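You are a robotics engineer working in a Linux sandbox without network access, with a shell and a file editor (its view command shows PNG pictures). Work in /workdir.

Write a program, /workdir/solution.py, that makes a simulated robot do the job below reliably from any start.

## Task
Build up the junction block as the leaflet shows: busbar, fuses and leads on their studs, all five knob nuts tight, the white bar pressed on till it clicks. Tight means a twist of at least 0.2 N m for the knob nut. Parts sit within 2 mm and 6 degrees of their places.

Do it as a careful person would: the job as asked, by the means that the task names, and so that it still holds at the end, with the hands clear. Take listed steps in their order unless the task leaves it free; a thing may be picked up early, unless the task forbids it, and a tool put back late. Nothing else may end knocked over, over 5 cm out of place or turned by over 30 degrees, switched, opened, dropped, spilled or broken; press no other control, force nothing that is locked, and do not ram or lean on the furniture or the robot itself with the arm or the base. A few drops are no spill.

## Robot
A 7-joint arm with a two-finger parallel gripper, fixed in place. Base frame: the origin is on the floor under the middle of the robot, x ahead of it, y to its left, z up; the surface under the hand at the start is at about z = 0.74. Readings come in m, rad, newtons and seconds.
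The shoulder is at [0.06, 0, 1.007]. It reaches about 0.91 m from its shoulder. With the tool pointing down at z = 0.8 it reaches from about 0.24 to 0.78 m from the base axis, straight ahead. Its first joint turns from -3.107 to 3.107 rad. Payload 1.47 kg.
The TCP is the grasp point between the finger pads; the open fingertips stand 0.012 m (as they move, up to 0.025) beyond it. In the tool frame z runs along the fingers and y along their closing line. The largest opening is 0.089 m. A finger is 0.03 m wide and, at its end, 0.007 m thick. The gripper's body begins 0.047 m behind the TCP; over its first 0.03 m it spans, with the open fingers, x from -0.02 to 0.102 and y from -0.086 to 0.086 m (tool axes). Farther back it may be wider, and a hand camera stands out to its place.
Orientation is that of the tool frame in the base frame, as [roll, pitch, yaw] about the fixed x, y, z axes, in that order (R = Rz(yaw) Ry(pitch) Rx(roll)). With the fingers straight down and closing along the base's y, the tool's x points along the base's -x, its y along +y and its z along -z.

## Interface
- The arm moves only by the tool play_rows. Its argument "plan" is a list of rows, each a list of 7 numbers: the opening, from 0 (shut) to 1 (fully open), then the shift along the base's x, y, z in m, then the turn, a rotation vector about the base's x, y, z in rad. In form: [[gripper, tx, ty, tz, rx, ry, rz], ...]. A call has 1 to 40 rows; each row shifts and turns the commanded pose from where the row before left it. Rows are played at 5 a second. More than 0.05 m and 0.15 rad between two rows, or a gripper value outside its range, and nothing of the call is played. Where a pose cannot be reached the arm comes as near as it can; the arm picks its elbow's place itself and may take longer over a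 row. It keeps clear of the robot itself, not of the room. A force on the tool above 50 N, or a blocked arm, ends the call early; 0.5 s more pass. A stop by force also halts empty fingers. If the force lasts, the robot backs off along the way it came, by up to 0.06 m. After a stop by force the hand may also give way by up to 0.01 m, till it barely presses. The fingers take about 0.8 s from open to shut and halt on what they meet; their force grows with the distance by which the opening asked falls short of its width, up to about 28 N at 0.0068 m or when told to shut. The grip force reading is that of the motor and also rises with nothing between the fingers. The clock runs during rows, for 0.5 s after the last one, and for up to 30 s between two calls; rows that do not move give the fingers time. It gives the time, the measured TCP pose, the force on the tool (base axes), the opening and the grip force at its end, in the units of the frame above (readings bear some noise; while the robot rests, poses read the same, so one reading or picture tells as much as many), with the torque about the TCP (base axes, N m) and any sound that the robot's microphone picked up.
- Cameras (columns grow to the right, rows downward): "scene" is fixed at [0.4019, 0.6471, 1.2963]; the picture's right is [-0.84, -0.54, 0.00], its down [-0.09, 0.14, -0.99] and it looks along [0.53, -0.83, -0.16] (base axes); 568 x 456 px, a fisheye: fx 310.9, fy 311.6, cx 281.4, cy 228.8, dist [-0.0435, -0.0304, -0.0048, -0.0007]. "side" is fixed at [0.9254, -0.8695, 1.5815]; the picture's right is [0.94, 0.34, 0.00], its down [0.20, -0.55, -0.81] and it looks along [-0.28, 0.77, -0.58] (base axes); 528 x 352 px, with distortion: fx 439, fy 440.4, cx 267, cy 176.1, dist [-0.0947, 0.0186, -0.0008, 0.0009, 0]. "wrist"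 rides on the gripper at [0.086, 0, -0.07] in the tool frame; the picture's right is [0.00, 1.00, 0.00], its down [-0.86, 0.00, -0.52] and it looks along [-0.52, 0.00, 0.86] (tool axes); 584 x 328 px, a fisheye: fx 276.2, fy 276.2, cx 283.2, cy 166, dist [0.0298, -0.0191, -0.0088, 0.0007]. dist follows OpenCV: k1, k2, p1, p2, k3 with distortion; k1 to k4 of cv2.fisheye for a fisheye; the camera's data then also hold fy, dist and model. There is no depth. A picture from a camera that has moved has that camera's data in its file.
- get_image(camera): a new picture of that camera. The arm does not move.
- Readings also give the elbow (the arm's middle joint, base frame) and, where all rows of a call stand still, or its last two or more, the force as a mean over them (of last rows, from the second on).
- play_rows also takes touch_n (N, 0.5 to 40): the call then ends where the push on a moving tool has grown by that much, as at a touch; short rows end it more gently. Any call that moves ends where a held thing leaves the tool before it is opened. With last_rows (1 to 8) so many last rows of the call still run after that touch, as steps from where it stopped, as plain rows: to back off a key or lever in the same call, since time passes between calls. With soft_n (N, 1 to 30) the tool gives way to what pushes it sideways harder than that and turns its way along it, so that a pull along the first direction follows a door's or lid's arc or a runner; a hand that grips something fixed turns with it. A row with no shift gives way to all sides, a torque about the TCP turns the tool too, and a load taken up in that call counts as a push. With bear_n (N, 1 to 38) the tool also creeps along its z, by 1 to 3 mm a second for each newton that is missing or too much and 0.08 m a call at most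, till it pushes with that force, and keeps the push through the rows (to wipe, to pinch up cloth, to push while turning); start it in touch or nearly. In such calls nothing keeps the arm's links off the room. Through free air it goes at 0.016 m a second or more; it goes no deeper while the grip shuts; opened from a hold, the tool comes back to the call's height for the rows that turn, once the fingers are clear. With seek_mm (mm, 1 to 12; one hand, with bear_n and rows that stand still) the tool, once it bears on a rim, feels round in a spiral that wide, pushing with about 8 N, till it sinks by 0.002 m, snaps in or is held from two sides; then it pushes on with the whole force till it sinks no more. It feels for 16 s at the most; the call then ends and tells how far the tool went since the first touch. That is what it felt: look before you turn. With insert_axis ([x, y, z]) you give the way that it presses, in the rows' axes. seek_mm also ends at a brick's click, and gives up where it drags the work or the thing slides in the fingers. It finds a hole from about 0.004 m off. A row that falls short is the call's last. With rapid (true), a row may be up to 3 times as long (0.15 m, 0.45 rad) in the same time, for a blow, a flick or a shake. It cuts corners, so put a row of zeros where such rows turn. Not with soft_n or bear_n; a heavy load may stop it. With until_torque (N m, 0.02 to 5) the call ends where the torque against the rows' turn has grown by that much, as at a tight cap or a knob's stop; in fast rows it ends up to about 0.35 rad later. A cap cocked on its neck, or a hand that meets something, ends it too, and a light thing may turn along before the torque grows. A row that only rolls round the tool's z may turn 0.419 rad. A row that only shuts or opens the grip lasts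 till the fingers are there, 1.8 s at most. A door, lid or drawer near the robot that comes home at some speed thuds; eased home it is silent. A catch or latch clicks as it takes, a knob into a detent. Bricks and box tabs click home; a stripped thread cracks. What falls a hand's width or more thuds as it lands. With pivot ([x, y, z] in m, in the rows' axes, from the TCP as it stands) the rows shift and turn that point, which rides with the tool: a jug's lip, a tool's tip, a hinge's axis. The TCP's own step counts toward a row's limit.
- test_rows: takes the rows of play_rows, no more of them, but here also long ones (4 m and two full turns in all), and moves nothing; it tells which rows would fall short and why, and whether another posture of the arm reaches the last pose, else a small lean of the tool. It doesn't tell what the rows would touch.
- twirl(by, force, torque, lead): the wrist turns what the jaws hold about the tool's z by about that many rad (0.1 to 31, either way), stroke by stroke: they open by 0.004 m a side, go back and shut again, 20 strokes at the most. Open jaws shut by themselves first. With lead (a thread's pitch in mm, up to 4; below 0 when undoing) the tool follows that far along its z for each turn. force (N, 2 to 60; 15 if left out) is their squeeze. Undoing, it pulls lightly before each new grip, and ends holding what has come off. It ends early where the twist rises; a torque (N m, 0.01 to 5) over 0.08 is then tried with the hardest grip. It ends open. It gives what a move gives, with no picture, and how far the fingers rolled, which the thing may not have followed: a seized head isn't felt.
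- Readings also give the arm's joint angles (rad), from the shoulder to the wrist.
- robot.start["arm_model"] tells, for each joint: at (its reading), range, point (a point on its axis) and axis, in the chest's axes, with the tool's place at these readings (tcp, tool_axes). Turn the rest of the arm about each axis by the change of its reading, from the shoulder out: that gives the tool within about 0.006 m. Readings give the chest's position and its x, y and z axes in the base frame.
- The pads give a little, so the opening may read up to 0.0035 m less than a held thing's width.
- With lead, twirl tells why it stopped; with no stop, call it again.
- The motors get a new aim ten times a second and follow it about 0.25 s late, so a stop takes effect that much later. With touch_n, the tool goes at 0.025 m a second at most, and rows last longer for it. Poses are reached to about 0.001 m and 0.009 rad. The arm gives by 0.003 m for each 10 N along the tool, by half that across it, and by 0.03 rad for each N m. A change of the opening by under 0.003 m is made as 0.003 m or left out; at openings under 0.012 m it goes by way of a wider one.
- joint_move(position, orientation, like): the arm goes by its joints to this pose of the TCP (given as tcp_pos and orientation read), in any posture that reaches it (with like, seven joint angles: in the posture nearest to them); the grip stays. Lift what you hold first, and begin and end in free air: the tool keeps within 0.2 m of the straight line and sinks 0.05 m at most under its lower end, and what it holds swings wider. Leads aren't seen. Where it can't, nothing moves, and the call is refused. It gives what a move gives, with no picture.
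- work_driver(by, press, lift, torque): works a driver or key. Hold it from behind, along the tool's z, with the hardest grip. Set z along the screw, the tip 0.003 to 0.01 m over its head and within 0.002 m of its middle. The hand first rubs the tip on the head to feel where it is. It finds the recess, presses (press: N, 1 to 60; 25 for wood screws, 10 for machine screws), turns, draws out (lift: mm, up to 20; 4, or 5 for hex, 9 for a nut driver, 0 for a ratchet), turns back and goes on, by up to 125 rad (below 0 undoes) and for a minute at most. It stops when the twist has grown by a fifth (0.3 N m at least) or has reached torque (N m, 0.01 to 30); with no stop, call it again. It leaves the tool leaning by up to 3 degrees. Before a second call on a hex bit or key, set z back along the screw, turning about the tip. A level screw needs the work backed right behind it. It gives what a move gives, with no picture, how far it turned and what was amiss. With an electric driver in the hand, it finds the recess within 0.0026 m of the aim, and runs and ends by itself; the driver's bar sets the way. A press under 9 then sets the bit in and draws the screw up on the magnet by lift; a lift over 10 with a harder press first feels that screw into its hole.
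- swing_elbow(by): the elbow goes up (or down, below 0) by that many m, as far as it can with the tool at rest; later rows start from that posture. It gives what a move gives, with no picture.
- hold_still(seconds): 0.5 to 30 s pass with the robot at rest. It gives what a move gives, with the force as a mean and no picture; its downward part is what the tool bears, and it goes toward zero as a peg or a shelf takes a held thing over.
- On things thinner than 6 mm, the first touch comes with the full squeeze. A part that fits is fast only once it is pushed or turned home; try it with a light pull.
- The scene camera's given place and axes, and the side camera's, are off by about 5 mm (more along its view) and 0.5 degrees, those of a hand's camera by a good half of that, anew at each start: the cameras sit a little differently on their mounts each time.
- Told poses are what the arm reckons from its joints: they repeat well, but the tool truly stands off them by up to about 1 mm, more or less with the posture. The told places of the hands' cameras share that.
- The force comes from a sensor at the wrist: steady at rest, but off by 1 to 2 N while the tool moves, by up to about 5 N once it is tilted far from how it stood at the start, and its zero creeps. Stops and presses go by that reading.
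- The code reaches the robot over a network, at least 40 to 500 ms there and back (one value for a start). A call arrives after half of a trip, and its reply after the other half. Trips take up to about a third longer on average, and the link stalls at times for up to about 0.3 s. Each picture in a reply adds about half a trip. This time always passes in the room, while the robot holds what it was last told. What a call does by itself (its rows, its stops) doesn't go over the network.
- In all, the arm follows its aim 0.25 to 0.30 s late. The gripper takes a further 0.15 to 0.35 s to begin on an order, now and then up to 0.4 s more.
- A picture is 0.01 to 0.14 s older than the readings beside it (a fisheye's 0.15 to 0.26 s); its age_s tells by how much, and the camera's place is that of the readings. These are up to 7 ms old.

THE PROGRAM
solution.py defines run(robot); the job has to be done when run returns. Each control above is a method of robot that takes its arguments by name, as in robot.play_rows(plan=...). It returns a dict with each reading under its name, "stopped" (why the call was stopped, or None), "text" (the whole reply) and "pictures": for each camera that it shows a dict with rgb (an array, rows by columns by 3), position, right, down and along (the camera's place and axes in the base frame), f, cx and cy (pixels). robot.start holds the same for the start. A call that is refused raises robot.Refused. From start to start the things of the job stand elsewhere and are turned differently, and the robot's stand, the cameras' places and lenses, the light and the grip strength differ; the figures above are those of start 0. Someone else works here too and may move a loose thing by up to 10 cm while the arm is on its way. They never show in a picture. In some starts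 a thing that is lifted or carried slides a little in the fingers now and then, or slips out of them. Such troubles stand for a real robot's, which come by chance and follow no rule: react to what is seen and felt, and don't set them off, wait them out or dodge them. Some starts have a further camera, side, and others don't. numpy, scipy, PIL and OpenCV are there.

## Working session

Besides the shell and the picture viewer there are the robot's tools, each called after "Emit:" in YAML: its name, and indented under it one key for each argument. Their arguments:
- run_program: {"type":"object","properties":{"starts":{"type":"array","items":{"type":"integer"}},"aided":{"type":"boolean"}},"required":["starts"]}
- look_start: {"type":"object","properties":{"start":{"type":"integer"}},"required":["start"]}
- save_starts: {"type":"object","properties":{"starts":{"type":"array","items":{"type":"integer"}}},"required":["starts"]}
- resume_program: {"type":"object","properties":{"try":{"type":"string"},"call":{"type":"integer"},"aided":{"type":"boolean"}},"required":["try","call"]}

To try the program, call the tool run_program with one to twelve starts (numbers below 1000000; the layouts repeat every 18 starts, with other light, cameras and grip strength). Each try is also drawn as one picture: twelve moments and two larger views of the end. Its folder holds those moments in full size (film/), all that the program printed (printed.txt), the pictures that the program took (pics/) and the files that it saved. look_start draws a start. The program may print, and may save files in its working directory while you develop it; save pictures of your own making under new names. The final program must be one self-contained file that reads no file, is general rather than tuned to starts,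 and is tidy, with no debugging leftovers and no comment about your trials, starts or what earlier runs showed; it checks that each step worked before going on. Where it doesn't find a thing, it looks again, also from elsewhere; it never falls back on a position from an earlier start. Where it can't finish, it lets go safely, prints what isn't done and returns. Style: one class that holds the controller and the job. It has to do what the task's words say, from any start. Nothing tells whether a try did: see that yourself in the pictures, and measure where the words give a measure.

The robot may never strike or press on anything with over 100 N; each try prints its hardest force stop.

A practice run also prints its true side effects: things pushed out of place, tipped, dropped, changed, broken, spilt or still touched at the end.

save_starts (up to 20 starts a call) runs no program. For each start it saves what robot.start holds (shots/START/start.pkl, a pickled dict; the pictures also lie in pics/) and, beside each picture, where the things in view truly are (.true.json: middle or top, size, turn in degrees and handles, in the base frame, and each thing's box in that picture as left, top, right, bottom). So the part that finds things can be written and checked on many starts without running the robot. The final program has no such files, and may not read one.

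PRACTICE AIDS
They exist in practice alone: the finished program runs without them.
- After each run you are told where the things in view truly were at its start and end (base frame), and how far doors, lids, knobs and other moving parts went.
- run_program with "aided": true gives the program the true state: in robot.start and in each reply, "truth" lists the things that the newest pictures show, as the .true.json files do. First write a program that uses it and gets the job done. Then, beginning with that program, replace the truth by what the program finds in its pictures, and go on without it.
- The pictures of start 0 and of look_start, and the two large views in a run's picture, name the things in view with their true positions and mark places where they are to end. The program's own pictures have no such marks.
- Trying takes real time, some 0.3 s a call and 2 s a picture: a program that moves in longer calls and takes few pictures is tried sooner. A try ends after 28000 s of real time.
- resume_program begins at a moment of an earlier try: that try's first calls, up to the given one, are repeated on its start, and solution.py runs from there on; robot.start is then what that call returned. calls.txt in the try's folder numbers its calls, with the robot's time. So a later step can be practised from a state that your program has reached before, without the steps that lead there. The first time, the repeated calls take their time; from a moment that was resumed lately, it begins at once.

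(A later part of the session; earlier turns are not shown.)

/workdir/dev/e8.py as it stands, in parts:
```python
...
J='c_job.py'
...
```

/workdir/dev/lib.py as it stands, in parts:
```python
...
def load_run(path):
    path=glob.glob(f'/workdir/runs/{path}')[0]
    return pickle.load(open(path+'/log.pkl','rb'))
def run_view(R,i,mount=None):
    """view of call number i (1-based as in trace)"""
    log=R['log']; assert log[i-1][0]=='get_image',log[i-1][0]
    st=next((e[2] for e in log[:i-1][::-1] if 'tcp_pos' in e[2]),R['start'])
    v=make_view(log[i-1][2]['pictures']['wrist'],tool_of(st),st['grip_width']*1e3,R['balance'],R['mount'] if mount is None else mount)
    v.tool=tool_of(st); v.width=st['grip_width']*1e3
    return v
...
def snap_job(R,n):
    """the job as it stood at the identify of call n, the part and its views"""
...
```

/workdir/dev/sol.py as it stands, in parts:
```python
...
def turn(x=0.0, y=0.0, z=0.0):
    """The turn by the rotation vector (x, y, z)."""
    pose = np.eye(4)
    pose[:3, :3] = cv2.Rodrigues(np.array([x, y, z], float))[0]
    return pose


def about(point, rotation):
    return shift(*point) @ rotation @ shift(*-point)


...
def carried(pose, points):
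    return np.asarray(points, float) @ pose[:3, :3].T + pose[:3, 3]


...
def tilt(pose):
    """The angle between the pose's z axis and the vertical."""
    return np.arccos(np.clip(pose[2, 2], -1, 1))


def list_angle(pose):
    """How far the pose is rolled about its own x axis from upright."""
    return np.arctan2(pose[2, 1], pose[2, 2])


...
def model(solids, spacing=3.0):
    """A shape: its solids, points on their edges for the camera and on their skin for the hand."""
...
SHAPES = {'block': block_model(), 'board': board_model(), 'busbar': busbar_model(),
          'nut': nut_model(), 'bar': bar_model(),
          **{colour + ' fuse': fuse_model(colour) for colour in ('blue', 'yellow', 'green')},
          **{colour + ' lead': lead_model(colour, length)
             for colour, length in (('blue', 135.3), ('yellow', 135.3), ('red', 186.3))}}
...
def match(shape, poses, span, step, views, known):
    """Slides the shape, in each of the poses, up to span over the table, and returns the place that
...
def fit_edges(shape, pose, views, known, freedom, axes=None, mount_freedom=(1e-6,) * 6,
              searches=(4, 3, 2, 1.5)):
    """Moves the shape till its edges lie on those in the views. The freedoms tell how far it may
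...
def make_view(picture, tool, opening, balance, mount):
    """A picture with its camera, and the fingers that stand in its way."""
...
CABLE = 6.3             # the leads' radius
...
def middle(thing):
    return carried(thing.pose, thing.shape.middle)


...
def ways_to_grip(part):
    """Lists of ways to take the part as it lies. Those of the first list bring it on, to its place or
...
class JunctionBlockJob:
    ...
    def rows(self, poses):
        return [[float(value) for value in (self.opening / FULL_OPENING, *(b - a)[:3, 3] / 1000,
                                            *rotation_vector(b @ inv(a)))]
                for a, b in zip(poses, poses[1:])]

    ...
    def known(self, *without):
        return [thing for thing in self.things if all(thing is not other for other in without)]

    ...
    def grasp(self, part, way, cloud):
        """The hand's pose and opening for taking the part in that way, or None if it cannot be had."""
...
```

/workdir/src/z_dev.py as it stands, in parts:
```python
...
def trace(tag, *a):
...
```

View /workdir/v/a.png

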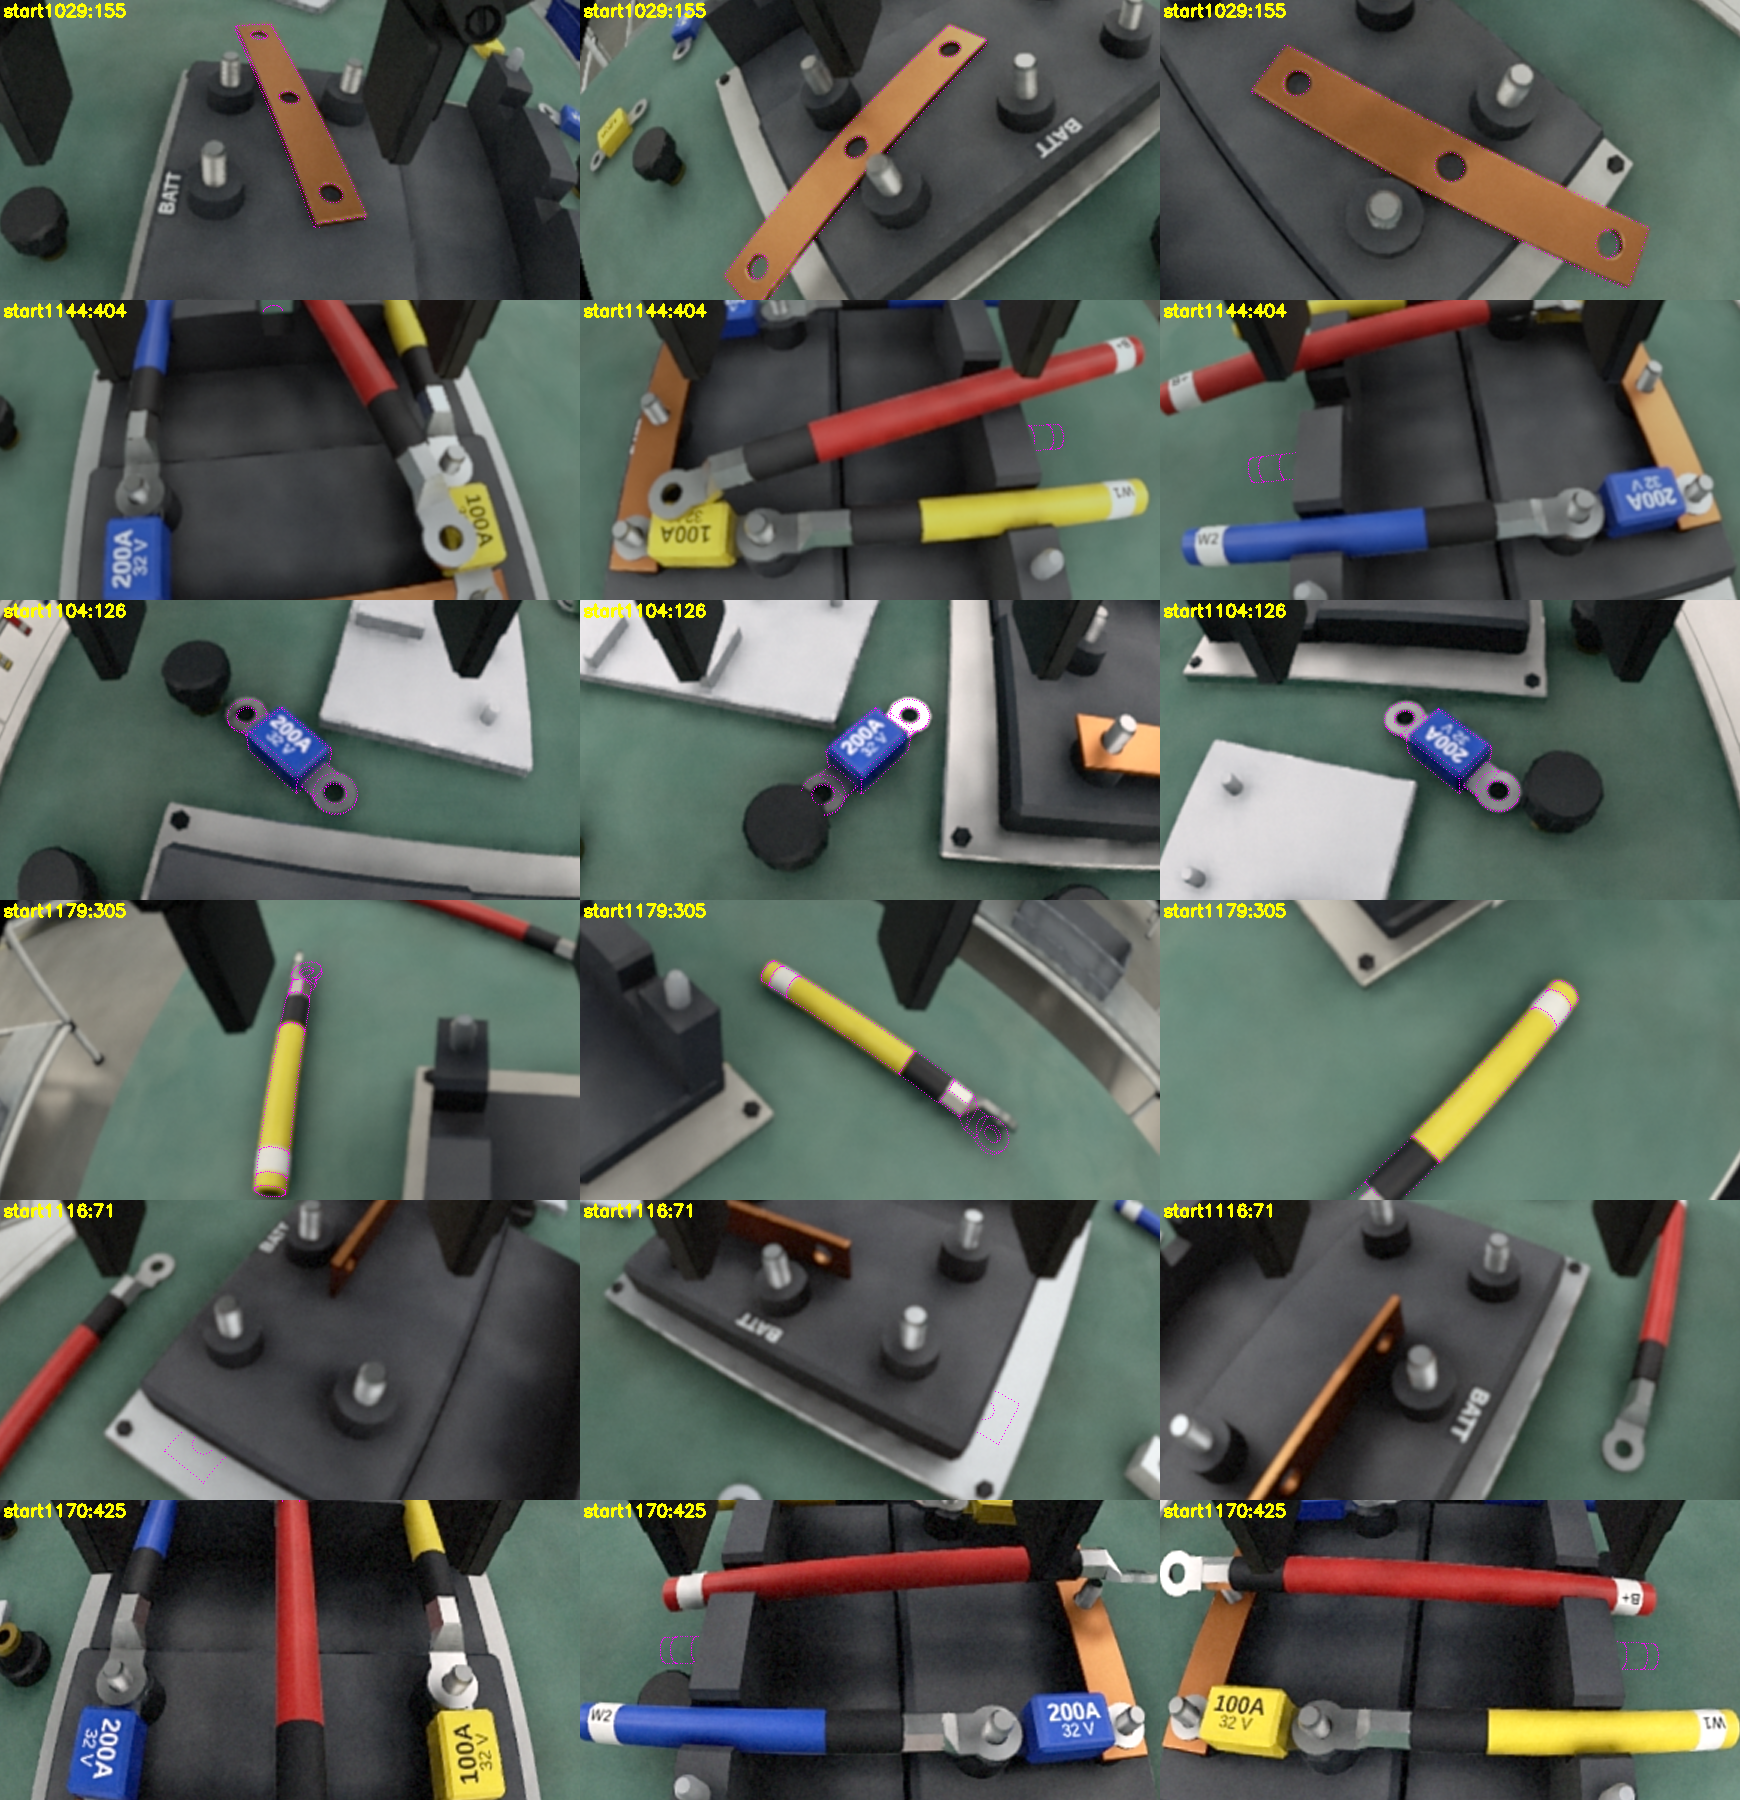

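```bash
cd /workdir; python - <<'E'
import re,glob
from collections import Counter
C=Counter(); bad=[]
for p in sorted(glob.glob('runs/0[3-5]*/trace.txt')):
    if p[5:8]<'035': continue
    for l in open(p):
        m=re.match(r'#(\d+) t=\d+ identify (\w+) lead at .* tilt ([\d.]+) list (\S+) sup (\S+) right (\S+) news \S+ (\[.*\]) TRUE \[(.*)\] tilt (\d+)',l)
        if m:
            e=max(abs(float(x)) for x in m[8].split()); t,T=float(m[3]),int(m[9])
            if e<6 and float(m[6])>=.7 and float(m[5])>=.25:
                k='flat' if T<25 else 'rolled'; ok=abs(t-T)<40; C[k,ok]+=1
                if not ok: bad.append((p[5:-10],m[1],m[2],t,T,m[5],m[6],m[7]))
print(C)
for b in bad: print(*b)
E
cat > dev/t71.py <<'E'
import sys; sys.path.insert(0,'/workdir/dev')
from lib import *
run,n=sys.argv[1].split(':'); R=load_run(run); J,part,V=snap_job(R,int(n))
J.aim=J.tool=V[-1].tool; part.pose=[t[3] for t in R['trace'] if t[0]==int(n) and t[1]=='identify'][0]
cloud=J.cloud(part); cloud=cloud[norm(cloud[:,:2]-middle(part)[:2],axis=1)<420]
from collections import Counter
C=Counter(); cl=J.clearance
for k,ways in enumerate(ways_to_grip(part)):
    for way in ways:
        last=[]
        def spy(tool,op,c,load=None):
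            r=cl(tool,op,c,load)
            if c is cloud: last.append((r,tool,op,load))
            return r
        J.clearance=spy; g=J.grasp(part,way,cloud)
        if g: C['ok',k]+=1
        elif not last: C['reach/own',k]+=1
        else:
            r,tool,op,load=min(last[-(4 if way.pitch else 1):],key=lambda e:e[0])
            who=min(J.known(part),key=lambda t:cl(tool,op,(lambda p:p[p[:,2]>J.table_z+1])(carried(t.pose,t.shape.skin)),load)).name
            C[who if r<=1.2 else 'headroom',k]+=1
            if k==0 or (way.pitch==0 and way.skew==0): print('   ',k,round(way.heading,2),way.pitch,way.along,who,round(r,1),op)
print(sorted(C.items(),key=lambda e:e[0][1]))
E
OMP_NUM_THREADS=1 python dev/t71.py 058_start1104:126;  OMP_NUM_THREADS=1 python dev/t71.py 058_start1029:177
```

```text
Counter({('flat', True): 314, ('rolled', True): 38, ('rolled', False): 9, ('flat', False): 3})
048_start131 230 blue 0.1 150 0.43 0.88 [(0, 2.3), (119, 2.28), (179, 2.23)]
048_start134 334 blue 53.8 6 0.35 0.89 [(53, 2.22), (113, 2.15), (60, 2.14)]
048_start134 350 blue 60.0 6 0.32 0.84 [(60, 2.17), (60, 2.17), (179, 2.06)]
048_start134 529 yellow 60.0 158 0.39 0.86 [(60, 2.2), (179, 2.18), (119, 2.17)]
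058_start1071 237 yellow 56.2 159 0.56 0.88 [(56, 2.4), (16, 2.4), (126, 2.39)]
058_start1071 449 red 47.1 7 0.36 0.84 [(47, 2.04), (0, 2.03), (3, 2.03)]
058_start1141 195 blue 69.2 160 0.48 0.87 [(69, 2.38), (68, 2.35), (16, 2.34)]
058_start1141 279 yellow 60.4 137 0.61 0.80 [(60, 2.48), (162, 2.38), (64, 2.29)]
058_start1141 294 yellow 58.0 136 0.62 0.86 [(58, 2.41), (112, 2.37), (127, 2.36)]
058_start1141 383 yellow 63.3 143 0.65 0.87 [(63, 2.45), (114, 2.41), (20, 2.36)]
058_start1170 338 yellow 18.2 161 0.55 0.87 [(18, 2.79), (63, 2.21), (62, 2.13)]
058_start1179 305 yellow 0.1 120 0.55 0.81 [(0, 2.23), (119, 2.2), (119, 2.18)]
    0 5.66 0 0 board 0.0 25.0
    1 5.66 0 0 board 0.0 25.0
    1 5.66 0 -8 board 0.0 25.0
    1 5.66 0 8 board 0.0 25.0
[(('reach/own', 0), 1), (('board', 0), 1), (('reach/own', 1), 12), (('board', 1), 12), (('reach/own', 2), 6), (('board', 2), 1), (('block', 2), 5), (('block', 3), 48), (('reach/own', 3), 24), (('board', 3), 23), (('busbar', 3), 1), (('reach/own', 4), 18), (('block', 4), 26), (('board', 4), 4), (('block', 5), 41), (('board', 5), 7), (('block', 6), 16), (('reach/own', 6), 6), (('board', 6), 2)]
    0 1.08 0 0 block 0.0 26.0
    0 4.23 0 0 block 0.0 26.0
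    1 1.08 0 0 block 0.0 26.0
    1 1.08 0 -25 block 0.0 26.0
    1 1.08 0 25 block 0.0 26.0
    1 4.23 0 0 block 0.0 26.0
    1 4.23 0 -25 block 0.0 26.0
    1 4.23 0 25 block 0.0 26.0
[(('block', 0), 2), (('block', 1), 22), (('reach/own', 1), 2), (('reach/own', 2), 6), (('block', 2), 6), (('block', 3), 77), (('reach/own', 3), 19), (('block', 4), 29), (('reach/own', 4), 19), (('block', 5), 24), (('reach/own', 5), 24), (('block', 6), 12), (('reach/own', 6), 12)]
```

```bash
cd /workdir; cat > dev/t72.py <<'E'
"""collect lead sightings: views + pose + true tilt"""
import sys,re; sys.path.insert(0,'/workdir/dev')
from lib import *
out=[]; rng=np.random.default_rng(0)
for p in sorted(glob.glob('/workdir/runs/0[3-9]*/trace.txt')):
    run=p.split('/')[3]
    if run[:3]<'035': continue
    R=None
    for l in open(p):
        m=re.match(r'#(\d+) t=\d+ identify (\w+ lead) at .* tilt ([\d.]+) list (\S+) sup (\S+) right (\S+) news \S+ (\[.*\]) TRUE \[(.*)\] tilt (\d+)',l)
        if not m: continue
        e=max(abs(float(x)) for x in m[8].split()); t,T=float(m[3]),int(m[9]); n=int(m[1])
        if e<6 and float(m[6])>=.7 and float(m[5])>=.25 and (T>3 or t>3 or rng.random()<.3):
            R=R or load_run(run)
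            V=[run_view(R,i) for i in [i+1 for i,e in enumerate(R['log'][:n]) if e[0]=='get_image'][-3:]]
            for v in V: v.image=v.image.astype(np.float16); v.fingers=(v.tool,v.width)
            pose=[t[3] for t in R['trace'] if t[0]==n and t[1]=='identify'][0]
            out.append(dict(run=run,n=n,name=m[2],pose=pose,T=T,V=[vars(v) for v in V],block=[t for t in R['things'] if t[0]=='block'][0][1]))
pickle.dump(out,open('/workdir/dev/leads.pkl','wb')); print(len(out))
E
OMP_NUM_THREADS=1 timeout 570 python dev/t72.py
cat > dev/t73.py <<'E'
import sys; sys.path.insert(0,'/workdir/dev')
from lib import *
D=pickle.load(open('/workdir/dev/leads.pkl','rb'))
TERM=model(SHAPES['red lead'].solids[:4],2.0)
def view(d):
    v=Record(**d); v.image=np.float32(v.image); tool,w=v.fingers
    v.fingers=make_view(dict(right=[1,0,0],down=[0,1,0],along=[0,0,1],position=[0,0,0],rgb=np.zeros((4,4,3)),dist=0,f=1,fy=1,cx=1,cy=1),tool,w,1,np.eye(4)).fingers; return v
res=[]
for d in D:
    V=[view(v) for v in d['V']]; known=[Record(shape=SHAPES['block'],pose=d['block'])]; rows=[]
    for k in range(18):
        p=d['pose']@about(np.array([0,0,CABLE]),turn(x=k*pi/9))
        f=fit_edges(TERM,p,V,known,(1,1,1,.02,.02,.02),searches=(3,2,1.5)); m=match(TERM,[f.pose],1,1,V,known)
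        rows.append((np.degrees(tilt(p)),np.degrees(list_angle(p)),f.support,m[0].right if m else 0))
    res.append((d['run'],d['n'],d['T'],np.array(rows)))
pickle.dump(res,open('/workdir/dev/leads_res.pkl','wb'))
E
time OMP_NUM_THREADS=1 timeout 570 python dev/t73.py
```

```text
131
real	1m28.701s
user	1m28.095s
sys	0m0.528s
```

```bash
cd /workdir; ls; ls dev dev/tests; wc -l src/*.py; cat dev/mk.sh; cat src/a_geometry.py
```

```text
__pycache__
dev
old
pics
runs
shots
solution.py
src
start0
v
dev:
aim.py
base.py
bench.py
cal.py
cal2.py
cams.npy
col.py
colours.pkl
e1.py
e10.py
e11.py
e16.py
e17.py
e2.py
e3.py
e6.py
e7.py
e8.py
e9.py
ed.py
exp_seek.py
f.sh
fing.py
fit.py
ins.py
leads.pkl
leads_res.pkl
leaf.py
lib.py
m3.py
m4.py
mk.sh
mock.py
mock2.py
mos.py
q.py
q2.py
rain.py
raw.py
reach.py
sheet.py
sol.py
summ.py
t1.py
t10.py
t2.py
t20.py
t3.py
t30.py
t31.py
t32.py
t33.py
t34.py
t35.py
t36.py
t37.py
t38.py
t39.py
t4.py
t40.py
t41.py
t42.py
t43.py
t44.py
t45.py
t46.py
t5.py
t50.py
t51.py
t52.py
t53.py
t54.py
t55.py
t56.py
t6.py
t60.py
t61.py
t62.py
t63.py
t64.py
t65.py
t66.py
t67.py
t68.py
t7.py
t70.py
t71.py
t72.py
t73.py
t8.py
t9.py
tests
v1.py

dev/tests:
bar.txt
common.txt
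cur.py
env.py
inject.py
onblock.txt
over.py
rain.py
right.py
right2.py
roll.txt
tip.py
  268 src/a_geometry.py
  246 src/b_vision.py
 1073 src/c_job.py
   95 src/z_dev.py
 1682 total
#!/bin/bash
cat /workdir/src/[a-z]_*.py ${1:+/workdir/dev/tests/$1.py} > /workdir/solution.py && python -m py_compile /workdir/solution.py && wc -l /workdir/solution.py
mkdir -p /workdir/old && cp /workdir/solution.py /workdir/old/$(date +%d_%H%M%S).py
"""Builds up the junction block: busbar, two fuses, three leads, five knob nuts, white bar.

Everything is found with the wrist camera, by comparing its pictures with solid models of the
things on the table. Lengths are in mm, angles in rad, and poses are 4 x 4 matrices.
"""
from collections import Counter
from itertools import islice, product
from types import SimpleNamespace as Record

import cv2
import numpy as np
from numpy import pi
from numpy.linalg import inv, norm
from scipy.spatial import cKDTree

# ---------------------------------------------------------------------------------------- poses


def shift(x=0.0, y=0.0, z=0.0):
    pose = np.eye(4)
    pose[:3, 3] = x, y, z
    return pose


def turn(x=0.0, y=0.0, z=0.0):
    """The turn by the rotation vector (x, y, z)."""
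    pose = np.eye(4)
    pose[:3, :3] = cv2.Rodrigues(np.array([x, y, z], float))[0]
    return pose


def about(point, rotation):
    return shift(*point) @ rotation @ shift(*-point)


def rotation_vector(pose):
    return cv2.Rodrigues(np.ascontiguousarray(pose[:3, :3]))[0].ravel()


def carried(pose, points):
    return np.asarray(points, float) @ pose[:3, :3].T + pose[:3, 3]


def bearing(vector):
    return np.arctan2(vector[1], vector[0])


def wrapped(angle):
    return (angle + pi) % (2 * pi) - pi


def tilt(pose):
    """The angle between the pose's z axis and the vertical."""
    return np.arccos(np.clip(pose[2, 2], -1, 1))


def list_angle(pose):
    """How far the pose is rolled about its own x axis from upright."""
    return np.arctan2(pose[2, 1], pose[2, 2])


def hand(heading, pitch=0.0):
    """The tool pointing down with its camera toward heading; pitch swings the fingers that way."""
    return turn(z=heading) @ turn(y=-pitch) @ np.diag([1.0, -1.0, -1.0, 1.0])


# --------------------------------------------------------------------------------------- solids

# How each material may look in a picture that is balanced to make the mat look like MAT.
MAT = (70, 98, 84)
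GREYS = [(12, 12, 12), (30, 31, 31), (52, 53, 55), (85, 85, 87), (130, 132, 134), (185, 188, 192),
         (240, 240, 240)]
LOOKS = {
    'mat': [MAT, (40, 58, 49), (105, 135, 120)],
    'black': GREYS[:3],
    'slate': GREYS[:4],
    'white': GREYS[3:],
    'steel': GREYS[2:],
    'yellow': [(200, 190, 60), (130, 118, 30), (235, 230, 120), (150, 115, 45), (66, 50, 20)],
    'blue': [(43, 70, 155), (25, 40, 90), (90, 120, 190)],
    'red': [(175, 58, 55), (100, 25, 22)],
    'green': [(45, 112, 64), (55, 160, 85), (105, 175, 125)],
    'copper': [(126, 65, 29), (215, 140, 80), (70, 40, 18), (150, 115, 45), (235, 230, 120)],
    'brass': [(150, 115, 45), (66, 50, 20), (130, 118, 30), (70, 40, 18)],
}
MATERIALS = [*LOOKS, 'any']
SAMPLES = sorted({rgb for looks in LOOKS.values() for rgb in looks})
SAMPLE_USE = np.array([[rgb in looks for looks in LOOKS.values()] for rgb in SAMPLES], np.float32)


def prism(bottom, top, material):
    """The convex solid between two polygons. With the material None it is a hole."""
    bottom, top = np.array(bottom, float), np.array(top, float)
    n = len(bottom)
    i, j = np.arange(n), np.roll(np.arange(n), -1)
    corners = np.vstack([bottom, top])
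    normals = np.vstack([np.cross(bottom[j] - bottom, top - bottom)]
                        + [np.cross(end[1] - end[0], end[2] - end[1]) for end in (bottom, top)])
    on_face = np.vstack([bottom, bottom[:1], top[:1]])
    outward = np.sign(((on_face - corners.mean(0)) * normals).sum(1))
    normals *= (outward / norm(normals, axis=1))[:, None]
    return Record(
        corners=corners, material=material,
        planes=np.c_[normals, -(normals * on_face).sum(1)],
        edges=np.vstack([np.c_[i, j], np.c_[i + n, j + n], np.c_[j, j + n]]),
        edge_faces=np.vstack([np.c_[i, np.full(n, n)], np.c_[i, np.full(n, n + 1)], np.c_[i, j]]))


def box(xs, ys, zs, material, inset=(0, 0)):
    """A box whose bottom and top may be drawn in all round."""
    (x0, x1), (y0, y1) = sorted(xs), sorted(ys)
    return prism(*[[(x0 + c, y0 + c, z), (x1 - c, y0 + c, z), (x1 - c, y1 - c, z),
                    (x0 + c, y1 - c, z)] for z, c in zip(zs, inset)], material)


def bevelled_box(xs, ys, zs, material, bevel):
    return [box(xs, ys, (zs[0], zs[1] - bevel), material),
            box(xs, ys, (zs[1] - bevel, zs[1]), material, (0, bevel))]


def ring(radius, sides):
    angles = np.arange(sides) * 2 * pi / sides
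    return radius * np.c_[np.cos(angles), np.sin(angles)]


def post(x, y, zs, radius, material, top_radius=None):
    """An upright cylinder or cone."""
    return prism(*[np.c_[ring(r, 24) + (x, y), np.full(24, z)]
                   for z, r in zip(zs, (radius, top_radius or radius))], material)


def rod(xs, z, radius, material, sides=24):
    """A cylinder along x."""
    return prism(*[np.c_[np.full(sides, x), ring(radius, sides) + (0, z)] for x in xs], material)


def between(a, b, spacing):
    """Evenly spread points on the lines from the points a to the points b."""
    count = int(np.ceil(np.max(norm(b - a, axis=-1)) / spacing))
    return (a + np.multiply.outer((np.arange(count) + 0.5) / count, b - a)).reshape(-1, 3)


def model(solids, spacing=3.0):
    """A shape: its solids, points on their edges for the camera and on their skin for the hand."""
    marks, skin = [], []
    for solid in solids:
        for (a, b), faces in zip(solid.corners[solid.edges], solid.planes[solid.edge_faces]):
            sharp = faces[0, :3] @ faces[1, :3] < 0.75
            if sharp or solid.material:
                marks += [[*point, *(b - a) / norm(b - a), *faces.ravel(), sharp,
                           solid.material is None] for point in between(a, b, spacing / 2)]
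        if solid.material:
            ends = np.array(np.split(solid.corners, 2)).swapaxes(0, 1)
            rims = np.vstack([ends, between(ends, np.roll(ends, 1, 0), spacing).reshape(-1, 2, 3)])
            skin += [rims.reshape(-1, 3), between(rims, rims.mean(0), 2 * spacing),
                     between(rims[:, 0], rims[:, 1], spacing)]
    skin = np.vstack(skin)
    skin = skin[np.unique((skin / spacing * 1.5).round(), axis=0, return_index=True)[1]]
    corners = np.vstack([solid.corners for solid in solids if solid.material])
    low, high = corners.min(0), corners.max(0)
    return Record(solids=solids, marks=np.array(marks), skin=skin, corners=corners, low=low,
                  high=high, middle=(low + high) / 2, radius=norm(high - low) / 2)


# --------------------------------------------------------------------------------------- things

DECK = 30.0
STUDS = [(0, 55, 40), (0, 0, 40), (0, -55, 40), (-51, 55, 43), (-51, -55, 43)]


def block_model():
    """The origin lies on the table under the middle rear stud; x points away from the cradle."""
    solids = [box((-153.6, 32.6), (-107.7, 107.7), (0, 7.6), 'white'),
              *bevelled_box((-73, 22.6), (-88, 88), (7.6, DECK), 'slate', 3),
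              box((-144, -73), (-88, 88), (7.6, 20.6), 'slate'),
              box((-144, -128), (-88, 88), (20.6, 44.2), 'slate')]
    for x, y, seat in STUDS:
        solids += [post(x, y, (DECK, seat), 11, 'slate'),
                   post(x, y, (seat, seat + 13.2), 4, 'steel')]
    for side in (1, -1):
        solids += [box((-144, -128), (side * a, side * b), (44.2, 59), 'slate')
                   for a, b in ((7.25, 47.75), (62.25, 88))]
        solids += [post(-136, side * 77, (59, 66.2), 3.6, 'steel'),
                   post(-136, side * 77, (66.2, 70), 3.6, 'steel', 2)]
        solids += [post(x, side * 101.5, (7.6, 10.5), 3.5, 'slate') for x in (-147, 25.8)]
    return model(solids, 4.0)


def board_model():
    """The board on whose two ribs the busbar is laid out."""
    return model([box((-100, 100), (-47.5, 47.5), (0, 8), 'white'),
                  *[box((x - 4, x + 4), (-43.5, -9.5), (8, 18), 'white') for x in (-38, 38)],
                  *[post(x, 24.5, (8, 18), 3, 'white') for x in (-80, -40, 0, 40, 80)]])


def busbar_model():
    return model([box((-67, 67), (-10, 10), (0, 3), 'copper')]
                 + [post(x, 0, (0, 3), 4.5, None) for x in (-55, 0, 55)])


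def fuse_model(colour):
    solids = bevelled_box((-14, 14), (-9.5, 9.5), (0, 13.6), colour, 1.5)
    for side in (1, -1):
        solids += [box((side * 14, side * 20.7), (-7, 7), (3, 4.1), 'steel'),
                   post(side * 25.5, 0, (3, 4.1), 8.5, 'steel'),
                   post(side * 25.5, 0, (3, 4.1), 4.4, None)]
    return model(solids)


def lead_model(colour, length):
    """The origin lies under the middle of the ring; the cable runs along -x."""
    wedge = [[(x, -half, low), (x, half, low), (x, half, high), (x, -half, high)]
             for x, half, low, high in ((-12.5, 6.5, 0, 2.4), (-18, 3.2, 0.8, 11.8))]
    return model([post(0, 0, (0, 2.4), 9, 'steel'), post(0, 0, (0, 2.4), 4.35, None),
                  box((-12.5, -6.2), (-6.5, 6.5), (0, 2.4), 'steel'), prism(*wedge, 'steel'),
                  rod((-29.5, -18), 6.3, 6.3, 'steel', 6), rod((-51.7, -29.5), 6.3, 6.5, 'black'),
                  rod((16.5 - length, -51.7), 6.3, 6.3, colour),
                  rod((5.7 - length, 16.5 - length), 6.3, 6.3, 'white'),
                  rod((-length, 5.7 - length), 6.3, 6.3, colour)])


def nut_model():
    return model([post(0, 0, (0, 4.8), 7.8, 'brass'), post(0, 0, (4.8, 15.8), 7.9, 'black', 8.9),
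                  post(0, 0, (15.8, 26.3), 13.45, 'black'),
                  post(0, 0, (26.3, 27.5), 13.45, 'black', 12.4)])


def bar_model():
    return model([box((-88, 88), (-8, 8), (0, 14), 'white')]
                 + [post(x, 0, (0, 14), 3.9, None) for x in (-77, 77)])


def leaflet_model(material):
    """The origin lies in the middle of the foot of the printed face, which leans toward +x. The
    skin stands off, the more the higher, to keep the arm well away."""
    section = [(0, 0), (193, 0), (160, 265)]
    shape = model([prism(*[[(x, y, z) for x, z in section] for y in (-210, 210)], material)], 8.0)
    shape.skin += shape.skin[:, 2:] * (shape.skin * (0, 1 / 2500, 0) + (-0.1, 0, 0.06))
    return shape


TIP = 24.5      # how far the shut fingers stand out beyond the TCP
FULL_OPENING = 88.8


def tip_length(opening):
    return np.interp(opening, [31, 53, 70, 89], [TIP, 22.5, 18.7, 12.6])


def finger_boxes(opening):
    """Low and high corners of the boxes that make up the finger on the tool's +y side."""
    return np.array([[(-half, opening / 2, -47), (half, opening / 2 + thick, tip_length(opening) - back)]
                     for half, thick, back in ((15, 7, 0), (15, 12.5, 13), (19, 22, 36), (20, 45, 52))])


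def body_boxes(opening):
    """The same for the rest of the hand, with its camera."""
    half = 58 + 0.32 * opening
    return np.array([[(-20, 0, -77), (102, half, -47)], [(-45, 0, -130), (120, half, -77)],
                     [(-45, 0, -280), (45, 50, -130)]])


SHAPES = {'block': block_model(), 'board': board_model(), 'busbar': busbar_model(),
          'nut': nut_model(), 'bar': bar_model(),
          **{colour + ' fuse': fuse_model(colour) for colour in ('blue', 'yellow', 'green')},
          **{colour + ' lead': lead_model(colour, length)
             for colour, length in (('blue', 135.3), ('yellow', 135.3), ('red', 186.3))}}
```

```bash
cd /workdir; cat src/b_vision.py
```

```text
# --------------------------------------------------------------------------------------- vision


def project(view, points):
    """The pixels of points in a fisheye picture."""
    x, y, z = np.moveaxis(carried(inv(view.camera), points), -1, 0)
    across = np.hypot(x, y) + 1e-9
    angle = np.minimum(np.arctan2(across, z), 1.25)
    scale = angle * np.polyval([*view.dist[::-1], 1], angle * angle) / across
    return np.stack([x * scale, y * scale], -1) * view.focal + view.centre


def in_picture(view, pixels):
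    size = np.array(view.image.shape[1::-1])
    return (((pixels > 2) & (pixels < size - 3)).all(-1)
            & (norm((pixels - view.centre) / view.focal, axis=-1) < 1.0))


def sampled(view, pixels):
    return cv2.remap(view.image, pixels.astype(np.float32), None, cv2.INTER_CUBIC)


def material_odds(rgb):
    """For each pixel, how well it goes with each of the MATERIALS, from 0 to 1."""
    def features(colours):
        r, g, b = np.moveaxis(np.log(np.maximum(colours, 0, dtype=np.float32) + 10), -1, 0)
        return np.stack([r - g, b - g, (r + g + b) * 0.15], -1)

    seen, known = features(rgb), features(np.array(SAMPLES, np.float32))
    nearness = (2 * seen @ known.T - (known * known).sum(1)) / 0.012
    odds = np.exp(nearness - nearness.max(-1, keepdims=True))
    odds = odds @ SAMPLE_USE / odds.sum(-1, keepdims=True)
    return np.dstack([odds, np.ones_like(odds[..., 0])])


def grid(centre, half, step):
    """A level square of cells, on which pictures and models are compared."""
    count = 2 * int(half / step) + 1
    return Record(corner=np.array(centre[:2]) - count // 2 * step, z=centre[2], step=step,
                  count=count)


def paint(area, eye, things, ground=-1):
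    """The material that the things show in each cell of the area, as seen from the eye."""
    canvas = np.full((area.count, area.count), ground, np.int16)
    solids = [(carried(thing.pose, solid.corners), solid)
              for thing in things for solid in thing.shape.solids if solid.material]
    ceiling = eye[2] - 10
    for corners, solid in sorted(solids, key=lambda entry: entry[0][:, 2].max()):
        below = corners[:, 2] < ceiling
        if not below.all():
            a, b = np.moveaxis(corners[solid.edges[np.ptp(1 * below[solid.edges], 1) > 0]], 1, 0)
            corners = np.vstack([corners[below],
                                 a + (b - a) * (ceiling - a[:, 2:]) / (b - a)[:, 2:]])
        if below.any():
            flat = eye[:2] + (corners - eye)[:, :2] * (area.z - eye[2]) / (corners - eye)[:, 2:]
            cells = ((flat - area.corner) / area.step * 16).round().astype(np.int32)
            cv2.fillConvexPoly(canvas, cv2.convexHull(cells), MATERIALS.index(solid.material),
                               shift=4)
    return canvas


def evidence(view, area, known):
    """How much better each material explains each cell than the known things do, how well it
    goes with the cell at all, and how sharply the cell is seen."""
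    x, y = np.meshgrid(*(area.corner[:, None] + np.arange(area.count) * area.step))
    points, eye = np.dstack([x, y, np.full_like(x, area.z)]), view.camera[:3, 3]
    pixels = project(view, points)
    odds = material_odds(sampled(view, pixels))
    expected = paint(area, eye, known, MATERIALS.index('any'))
    gain = odds - np.take_along_axis(odds, expected[..., None], 2)
    seen = in_picture(view, pixels) & (paint(area, eye, [view.fingers]) < 0)
    sharpness = seen * (eye[2] - area.z) / norm(points - eye, axis=2) ** 3
    return gain, odds, sharpness.astype(np.float32)


def mosaic(views, area, known):
    """The gain and the odds of several views, merged, by the material's name."""
    total, weight = np.zeros((2, area.count, area.count, len(MATERIALS)), np.float32), 0
    for view in views:
        gain, odds, sharpness = evidence(view, area, known)
        total, weight = total + np.stack([gain, odds]) * sharpness[..., None], weight + sharpness
    return [dict(zip(MATERIALS, np.moveaxis(layers, 2, 0) / np.maximum(weight, 1e-12)))
            for layers in total]


def blobs(area, mask, width):
    """The outlines of the patches of a mask that are at least so wide, the largest first."""
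    kernel = cv2.getStructuringElement(cv2.MORPH_ELLIPSE, (int(width / area.step) | 1,) * 2)
    mask = cv2.morphologyEx(mask.astype(np.uint8), cv2.MORPH_CLOSE, np.ones((3, 3)))
    mask = cv2.morphologyEx(mask, cv2.MORPH_OPEN, kernel)
    found = cv2.findContours(mask, cv2.RETR_EXTERNAL, cv2.CHAIN_APPROX_NONE)[0]
    return [(outline[:, 0] * area.step + area.corner).astype(np.float32)
            for outline in sorted(found, key=cv2.contourArea, reverse=True)]


def match(shape, poses, span, step, views, known):
    """Slides the shape, in each of the poses, up to span over the table, and returns the place that
    explains the views best: its pose, its score, the part of its silhouette that is news and the
    part that has the right colour."""
    slack = int(span / step)
    centre = np.mean([carried(pose, shape.middle) for pose in poses], 0)
    inner = grid(centre, 1.4 * shape.radius + 15, step)
    outer = grid(centre, (inner.count // 2 + slack + 0.5) * step, step)
    layers = []
    for view in views:
        if in_picture(view, project(view, carried(poses[0], shape.corners))).any():
            gain, odds, sharpness = evidence(view, outer, known)
            weight = (sharpness > 0) * sharpness.max()
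            layers.append((view.camera[:3, 3], gain * weight[..., None], odds, weight))
    results = []
    for pose in poses if layers else []:
        scores, stamps = np.zeros((2 * slack + 1,) * 2), []
        for eye, gain, _, _ in layers:
            stamps.append(paint(inner, eye, [Record(shape=shape, pose=pose)]))
            for material in np.unique(stamps[-1])[1:]:
                stamp = np.uint8(stamps[-1] == material)
                x, y, w, h = cv2.boundingRect(stamp)
                scores += cv2.matchTemplate(
                    gain[y:y + h + 2 * slack, x:x + w + 2 * slack, material].astype(np.float32),
                    np.float32(stamp[y:y + h, x:x + w]), cv2.TM_CCORR)
        row, column = np.unravel_index(scores.argmax(), scores.shape)
        size, right = 1e-12, 0
        for (_, _, odds, weight), stamp in zip(layers, stamps):
            y, x = np.nonzero(stamp >= 0)
            size += weight[y + row, x + column].sum()
            right += weight[y + row, x + column] @ odds[y + row, x + column, stamp[y, x]]
        results.append(Record(pose=shift((column - slack) * step, (row - slack) * step) @ pose,
                              score=scores.max() * step ** 2, news=scores.max() / size,
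                              right=right / size))
    return sorted(results, key=lambda result: -result.score)


def hidden(points, eye, things):
    """Which points the things hide from the eye."""
    def crossing(solid):
        start, slope = local @ solid.planes[:, :3].T + solid.planes[:, 3], ray @ solid.planes[:, :3].T
        reach = -start / np.where(abs(slope) < 1e-9, 1e-9, slope)
        return (np.where(slope < 0, reach, 0).max(1).clip(0),
                np.where(slope >= 0, reach, length[:, None]).min(1))

    result, length = np.zeros(len(points), bool), norm(eye - points, axis=1)
    for thing in things:
        local = carried(inv(thing.pose), points)
        ray = (carried(inv(thing.pose), eye) - local) / length[:, None]
        along = ((thing.shape.middle - local) * ray).sum(1).clip(0)
        if norm(local + ray * along[:, None] - thing.shape.middle, axis=1).min() > thing.shape.radius:
            continue
        holes = [crossing(solid) for solid in thing.shape.solids if not solid.material]
        for enter, leave in (crossing(solid) for solid in thing.shape.solids if solid.material):
            blocked = leave - enter > 0.2
            for opens, closes in holes:
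                blocked &= (opens - enter > 0.2) | (leave - closes > 0.2)
            result |= blocked
    return result


def visible_marks(view, thing, known):
    """The points on the thing's edges that show in the view, and the edges' directions."""
    marks, eye = thing.shape.marks, view.camera[:3, 3]
    first, second = (marks[:, 6:14].reshape(-1, 2, 4) @ (inv(thing.pose) @ [*eye, 1]) > 0).T
    marks = marks[(first != second) | (marks[:, 14] > 0) & (first | (marks[:, 15] > 0))]
    marks = marks[in_picture(view, project(view, carried(thing.pose, marks[:, :3])))]
    if len(marks):
        marks = marks[~hidden(carried(thing.pose, marks[:, :3]), eye, [thing, view.fingers, *known])]
    return marks[:, :6]


def edge_offsets(view, pixels, normals, search):
    """How far along the normals the picture's edges lie from the pixels, and how clear they are."""
    steps = np.arange(-search - 1, search + 1.01, 0.5)
    lines = pixels[:, None] + steps[:, None] * normals[:, None]
    sideways = normals[:, None, ::-1] * [-1, 1]
    profile = np.mean([sampled(view, lines + side * sideways) for side in (-1, 0, 1)], 0).clip(0)
    slope, light_slope = (norm(p[:, 2:] - p[:, :-2], axis=2) for p in (profile, profile ** 2.2))
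    peaks = (slope[:, 1:-1] >= slope[:, :-2]) & (slope[:, 1:-1] > slope[:, 2:])
    merit = peaks * slope[:, 1:-1] * np.exp(-0.7 * (steps[2:-2] / search) ** 2)
    row, best = np.arange(len(pixels)), merit.argmax(1) + 1
    strength = slope[row, best] * (merit.max(1) > 0)
    # Blur acts on light, not on pixel values, so the edge lies where the light changes fastest.
    for _ in range(2):
        best += light_slope[row[:, None], best[:, None] + [-1, 0, 1]].argmax(1) - 1
        best = best.clip(1, slope.shape[1] - 2)
    before, at, after = (light_slope[row, best + k] for k in (-1, 0, 1))
    fraction = 0.25 * (before - after) / np.minimum(before - 2 * at + after, -1e-6)
    return steps[best + 1] + fraction.clip(-0.3, 0.3), np.minimum(strength / 15, 1) * (strength > 4)


def fit_edges(shape, pose, views, known, freedom, axes=None, mount_freedom=(1e-6,) * 6,
              searches=(4, 3, 2, 1.5)):
    """Moves the shape till its edges lie on those in the views. The freedoms tell how far it may
    be off along and about the axes, and how far the camera may be off on its mount. Returns the
    pose, the correction of the mount and the part of the edges that was found."""
    axes = shift(*carried(pose, shape.middle)) if axes is None else axes
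    stiffness = 1 / np.r_[freedom, mount_freedom] ** 2
    sights = [(view, visible_marks(view, Record(shape=shape, pose=pose), known)) for view in views]
    sights = [(view, marks) for view, marks in sights if len(marks)]
    state, fit = np.zeros(12), Record(pose=pose, mount=np.eye(4), support=0.0)
    for search in searches if sights else []:
        rows = []
        for view, marks in sights:
            view = Record(**{**vars(view), 'camera': view.camera @ fit.mount})
            points = carried(fit.pose, marks[:, :3])
            pixels = project(view, points)
            motion = np.dstack([project(view, points + 0.1 * axis) - pixels for axis in np.eye(3)]) * 10
            normals = np.einsum('nij,nj->ni', motion, marks[:, 3:] @ fit.pose[:3, :3].T)[:, ::-1] * [-1, 1]
            normals /= norm(normals, axis=1, keepdims=True) + 1e-12
            pull = np.einsum('ni,nij->nj', normals, motion)
            levers = [sign * part @ frame[:3, :3] for frame, sign in ((axes, 1), (view.camera, -1))
                      for part in (pull, np.cross(points - frame[:3, 3], pull))]
            rows.append(np.column_stack([*levers, *edge_offsets(view, pixels, normals, search)]))
        rows = np.vstack(rows)
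        lever, offsets, clarity, change = rows[:, :12], rows[:, 12], rows[:, 13], np.zeros(12)
        for _ in range(6):
            weight = clarity / (1 + ((offsets - lever @ change) / (0.3 * search)) ** 2) ** 2
            change = np.linalg.solve(lever.T @ (lever * weight[:, None]) + np.diag(stiffness),
                                     lever.T @ (weight * offsets) - stiffness * state)
        state += change
        fit = Record(pose=axes @ shift(*state[:3]) @ turn(*state[3:6]) @ inv(axes) @ pose,
                     mount=shift(*state[6:9]) @ turn(*state[9:]),
                     support=np.mean(clarity * (abs(offsets - lever @ change) < 0.7)))
    return fit


def make_view(picture, tool, opening, balance, mount):
    """A picture with its camera, and the fingers that stand in its way."""
    camera = np.eye(4)
    camera[:3] = np.c_[picture['right'], picture['down'], picture['along'],
                       1000 * np.array(picture['position'])]
    solids = [box(corners[:, 0], side * corners[:, 1], corners[:, 2], 'any')
              for corners in finger_boxes(opening + 1) for side in (1, -1)]
    fingers = Record(pose=tool, shape=Record(solids=solids, middle=np.zeros(3), radius=150))
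    return Record(image=cv2.GaussianBlur(np.float32(picture['rgb']), (0, 0), 0.5) * balance,
                  camera=camera @ mount, fingers=fingers, dist=picture['dist'],
                  focal=np.array([picture['f'], picture['fy']]),
                  centre=np.array([picture['cx'], picture['cy']]))


def colour_balance(views):
    """The gains for red, green and blue that make the mat look like MAT."""
    pixels = np.vstack([view.image[::4, ::4].reshape(-1, 3) for view in views])
    red, green, blue = pixels.T
    greenish = (green > 1.15 * red) & (green > 0.95 * blue) & (green > 35)
    return np.float32(MAT / np.median(pixels[greenish], 0))
```

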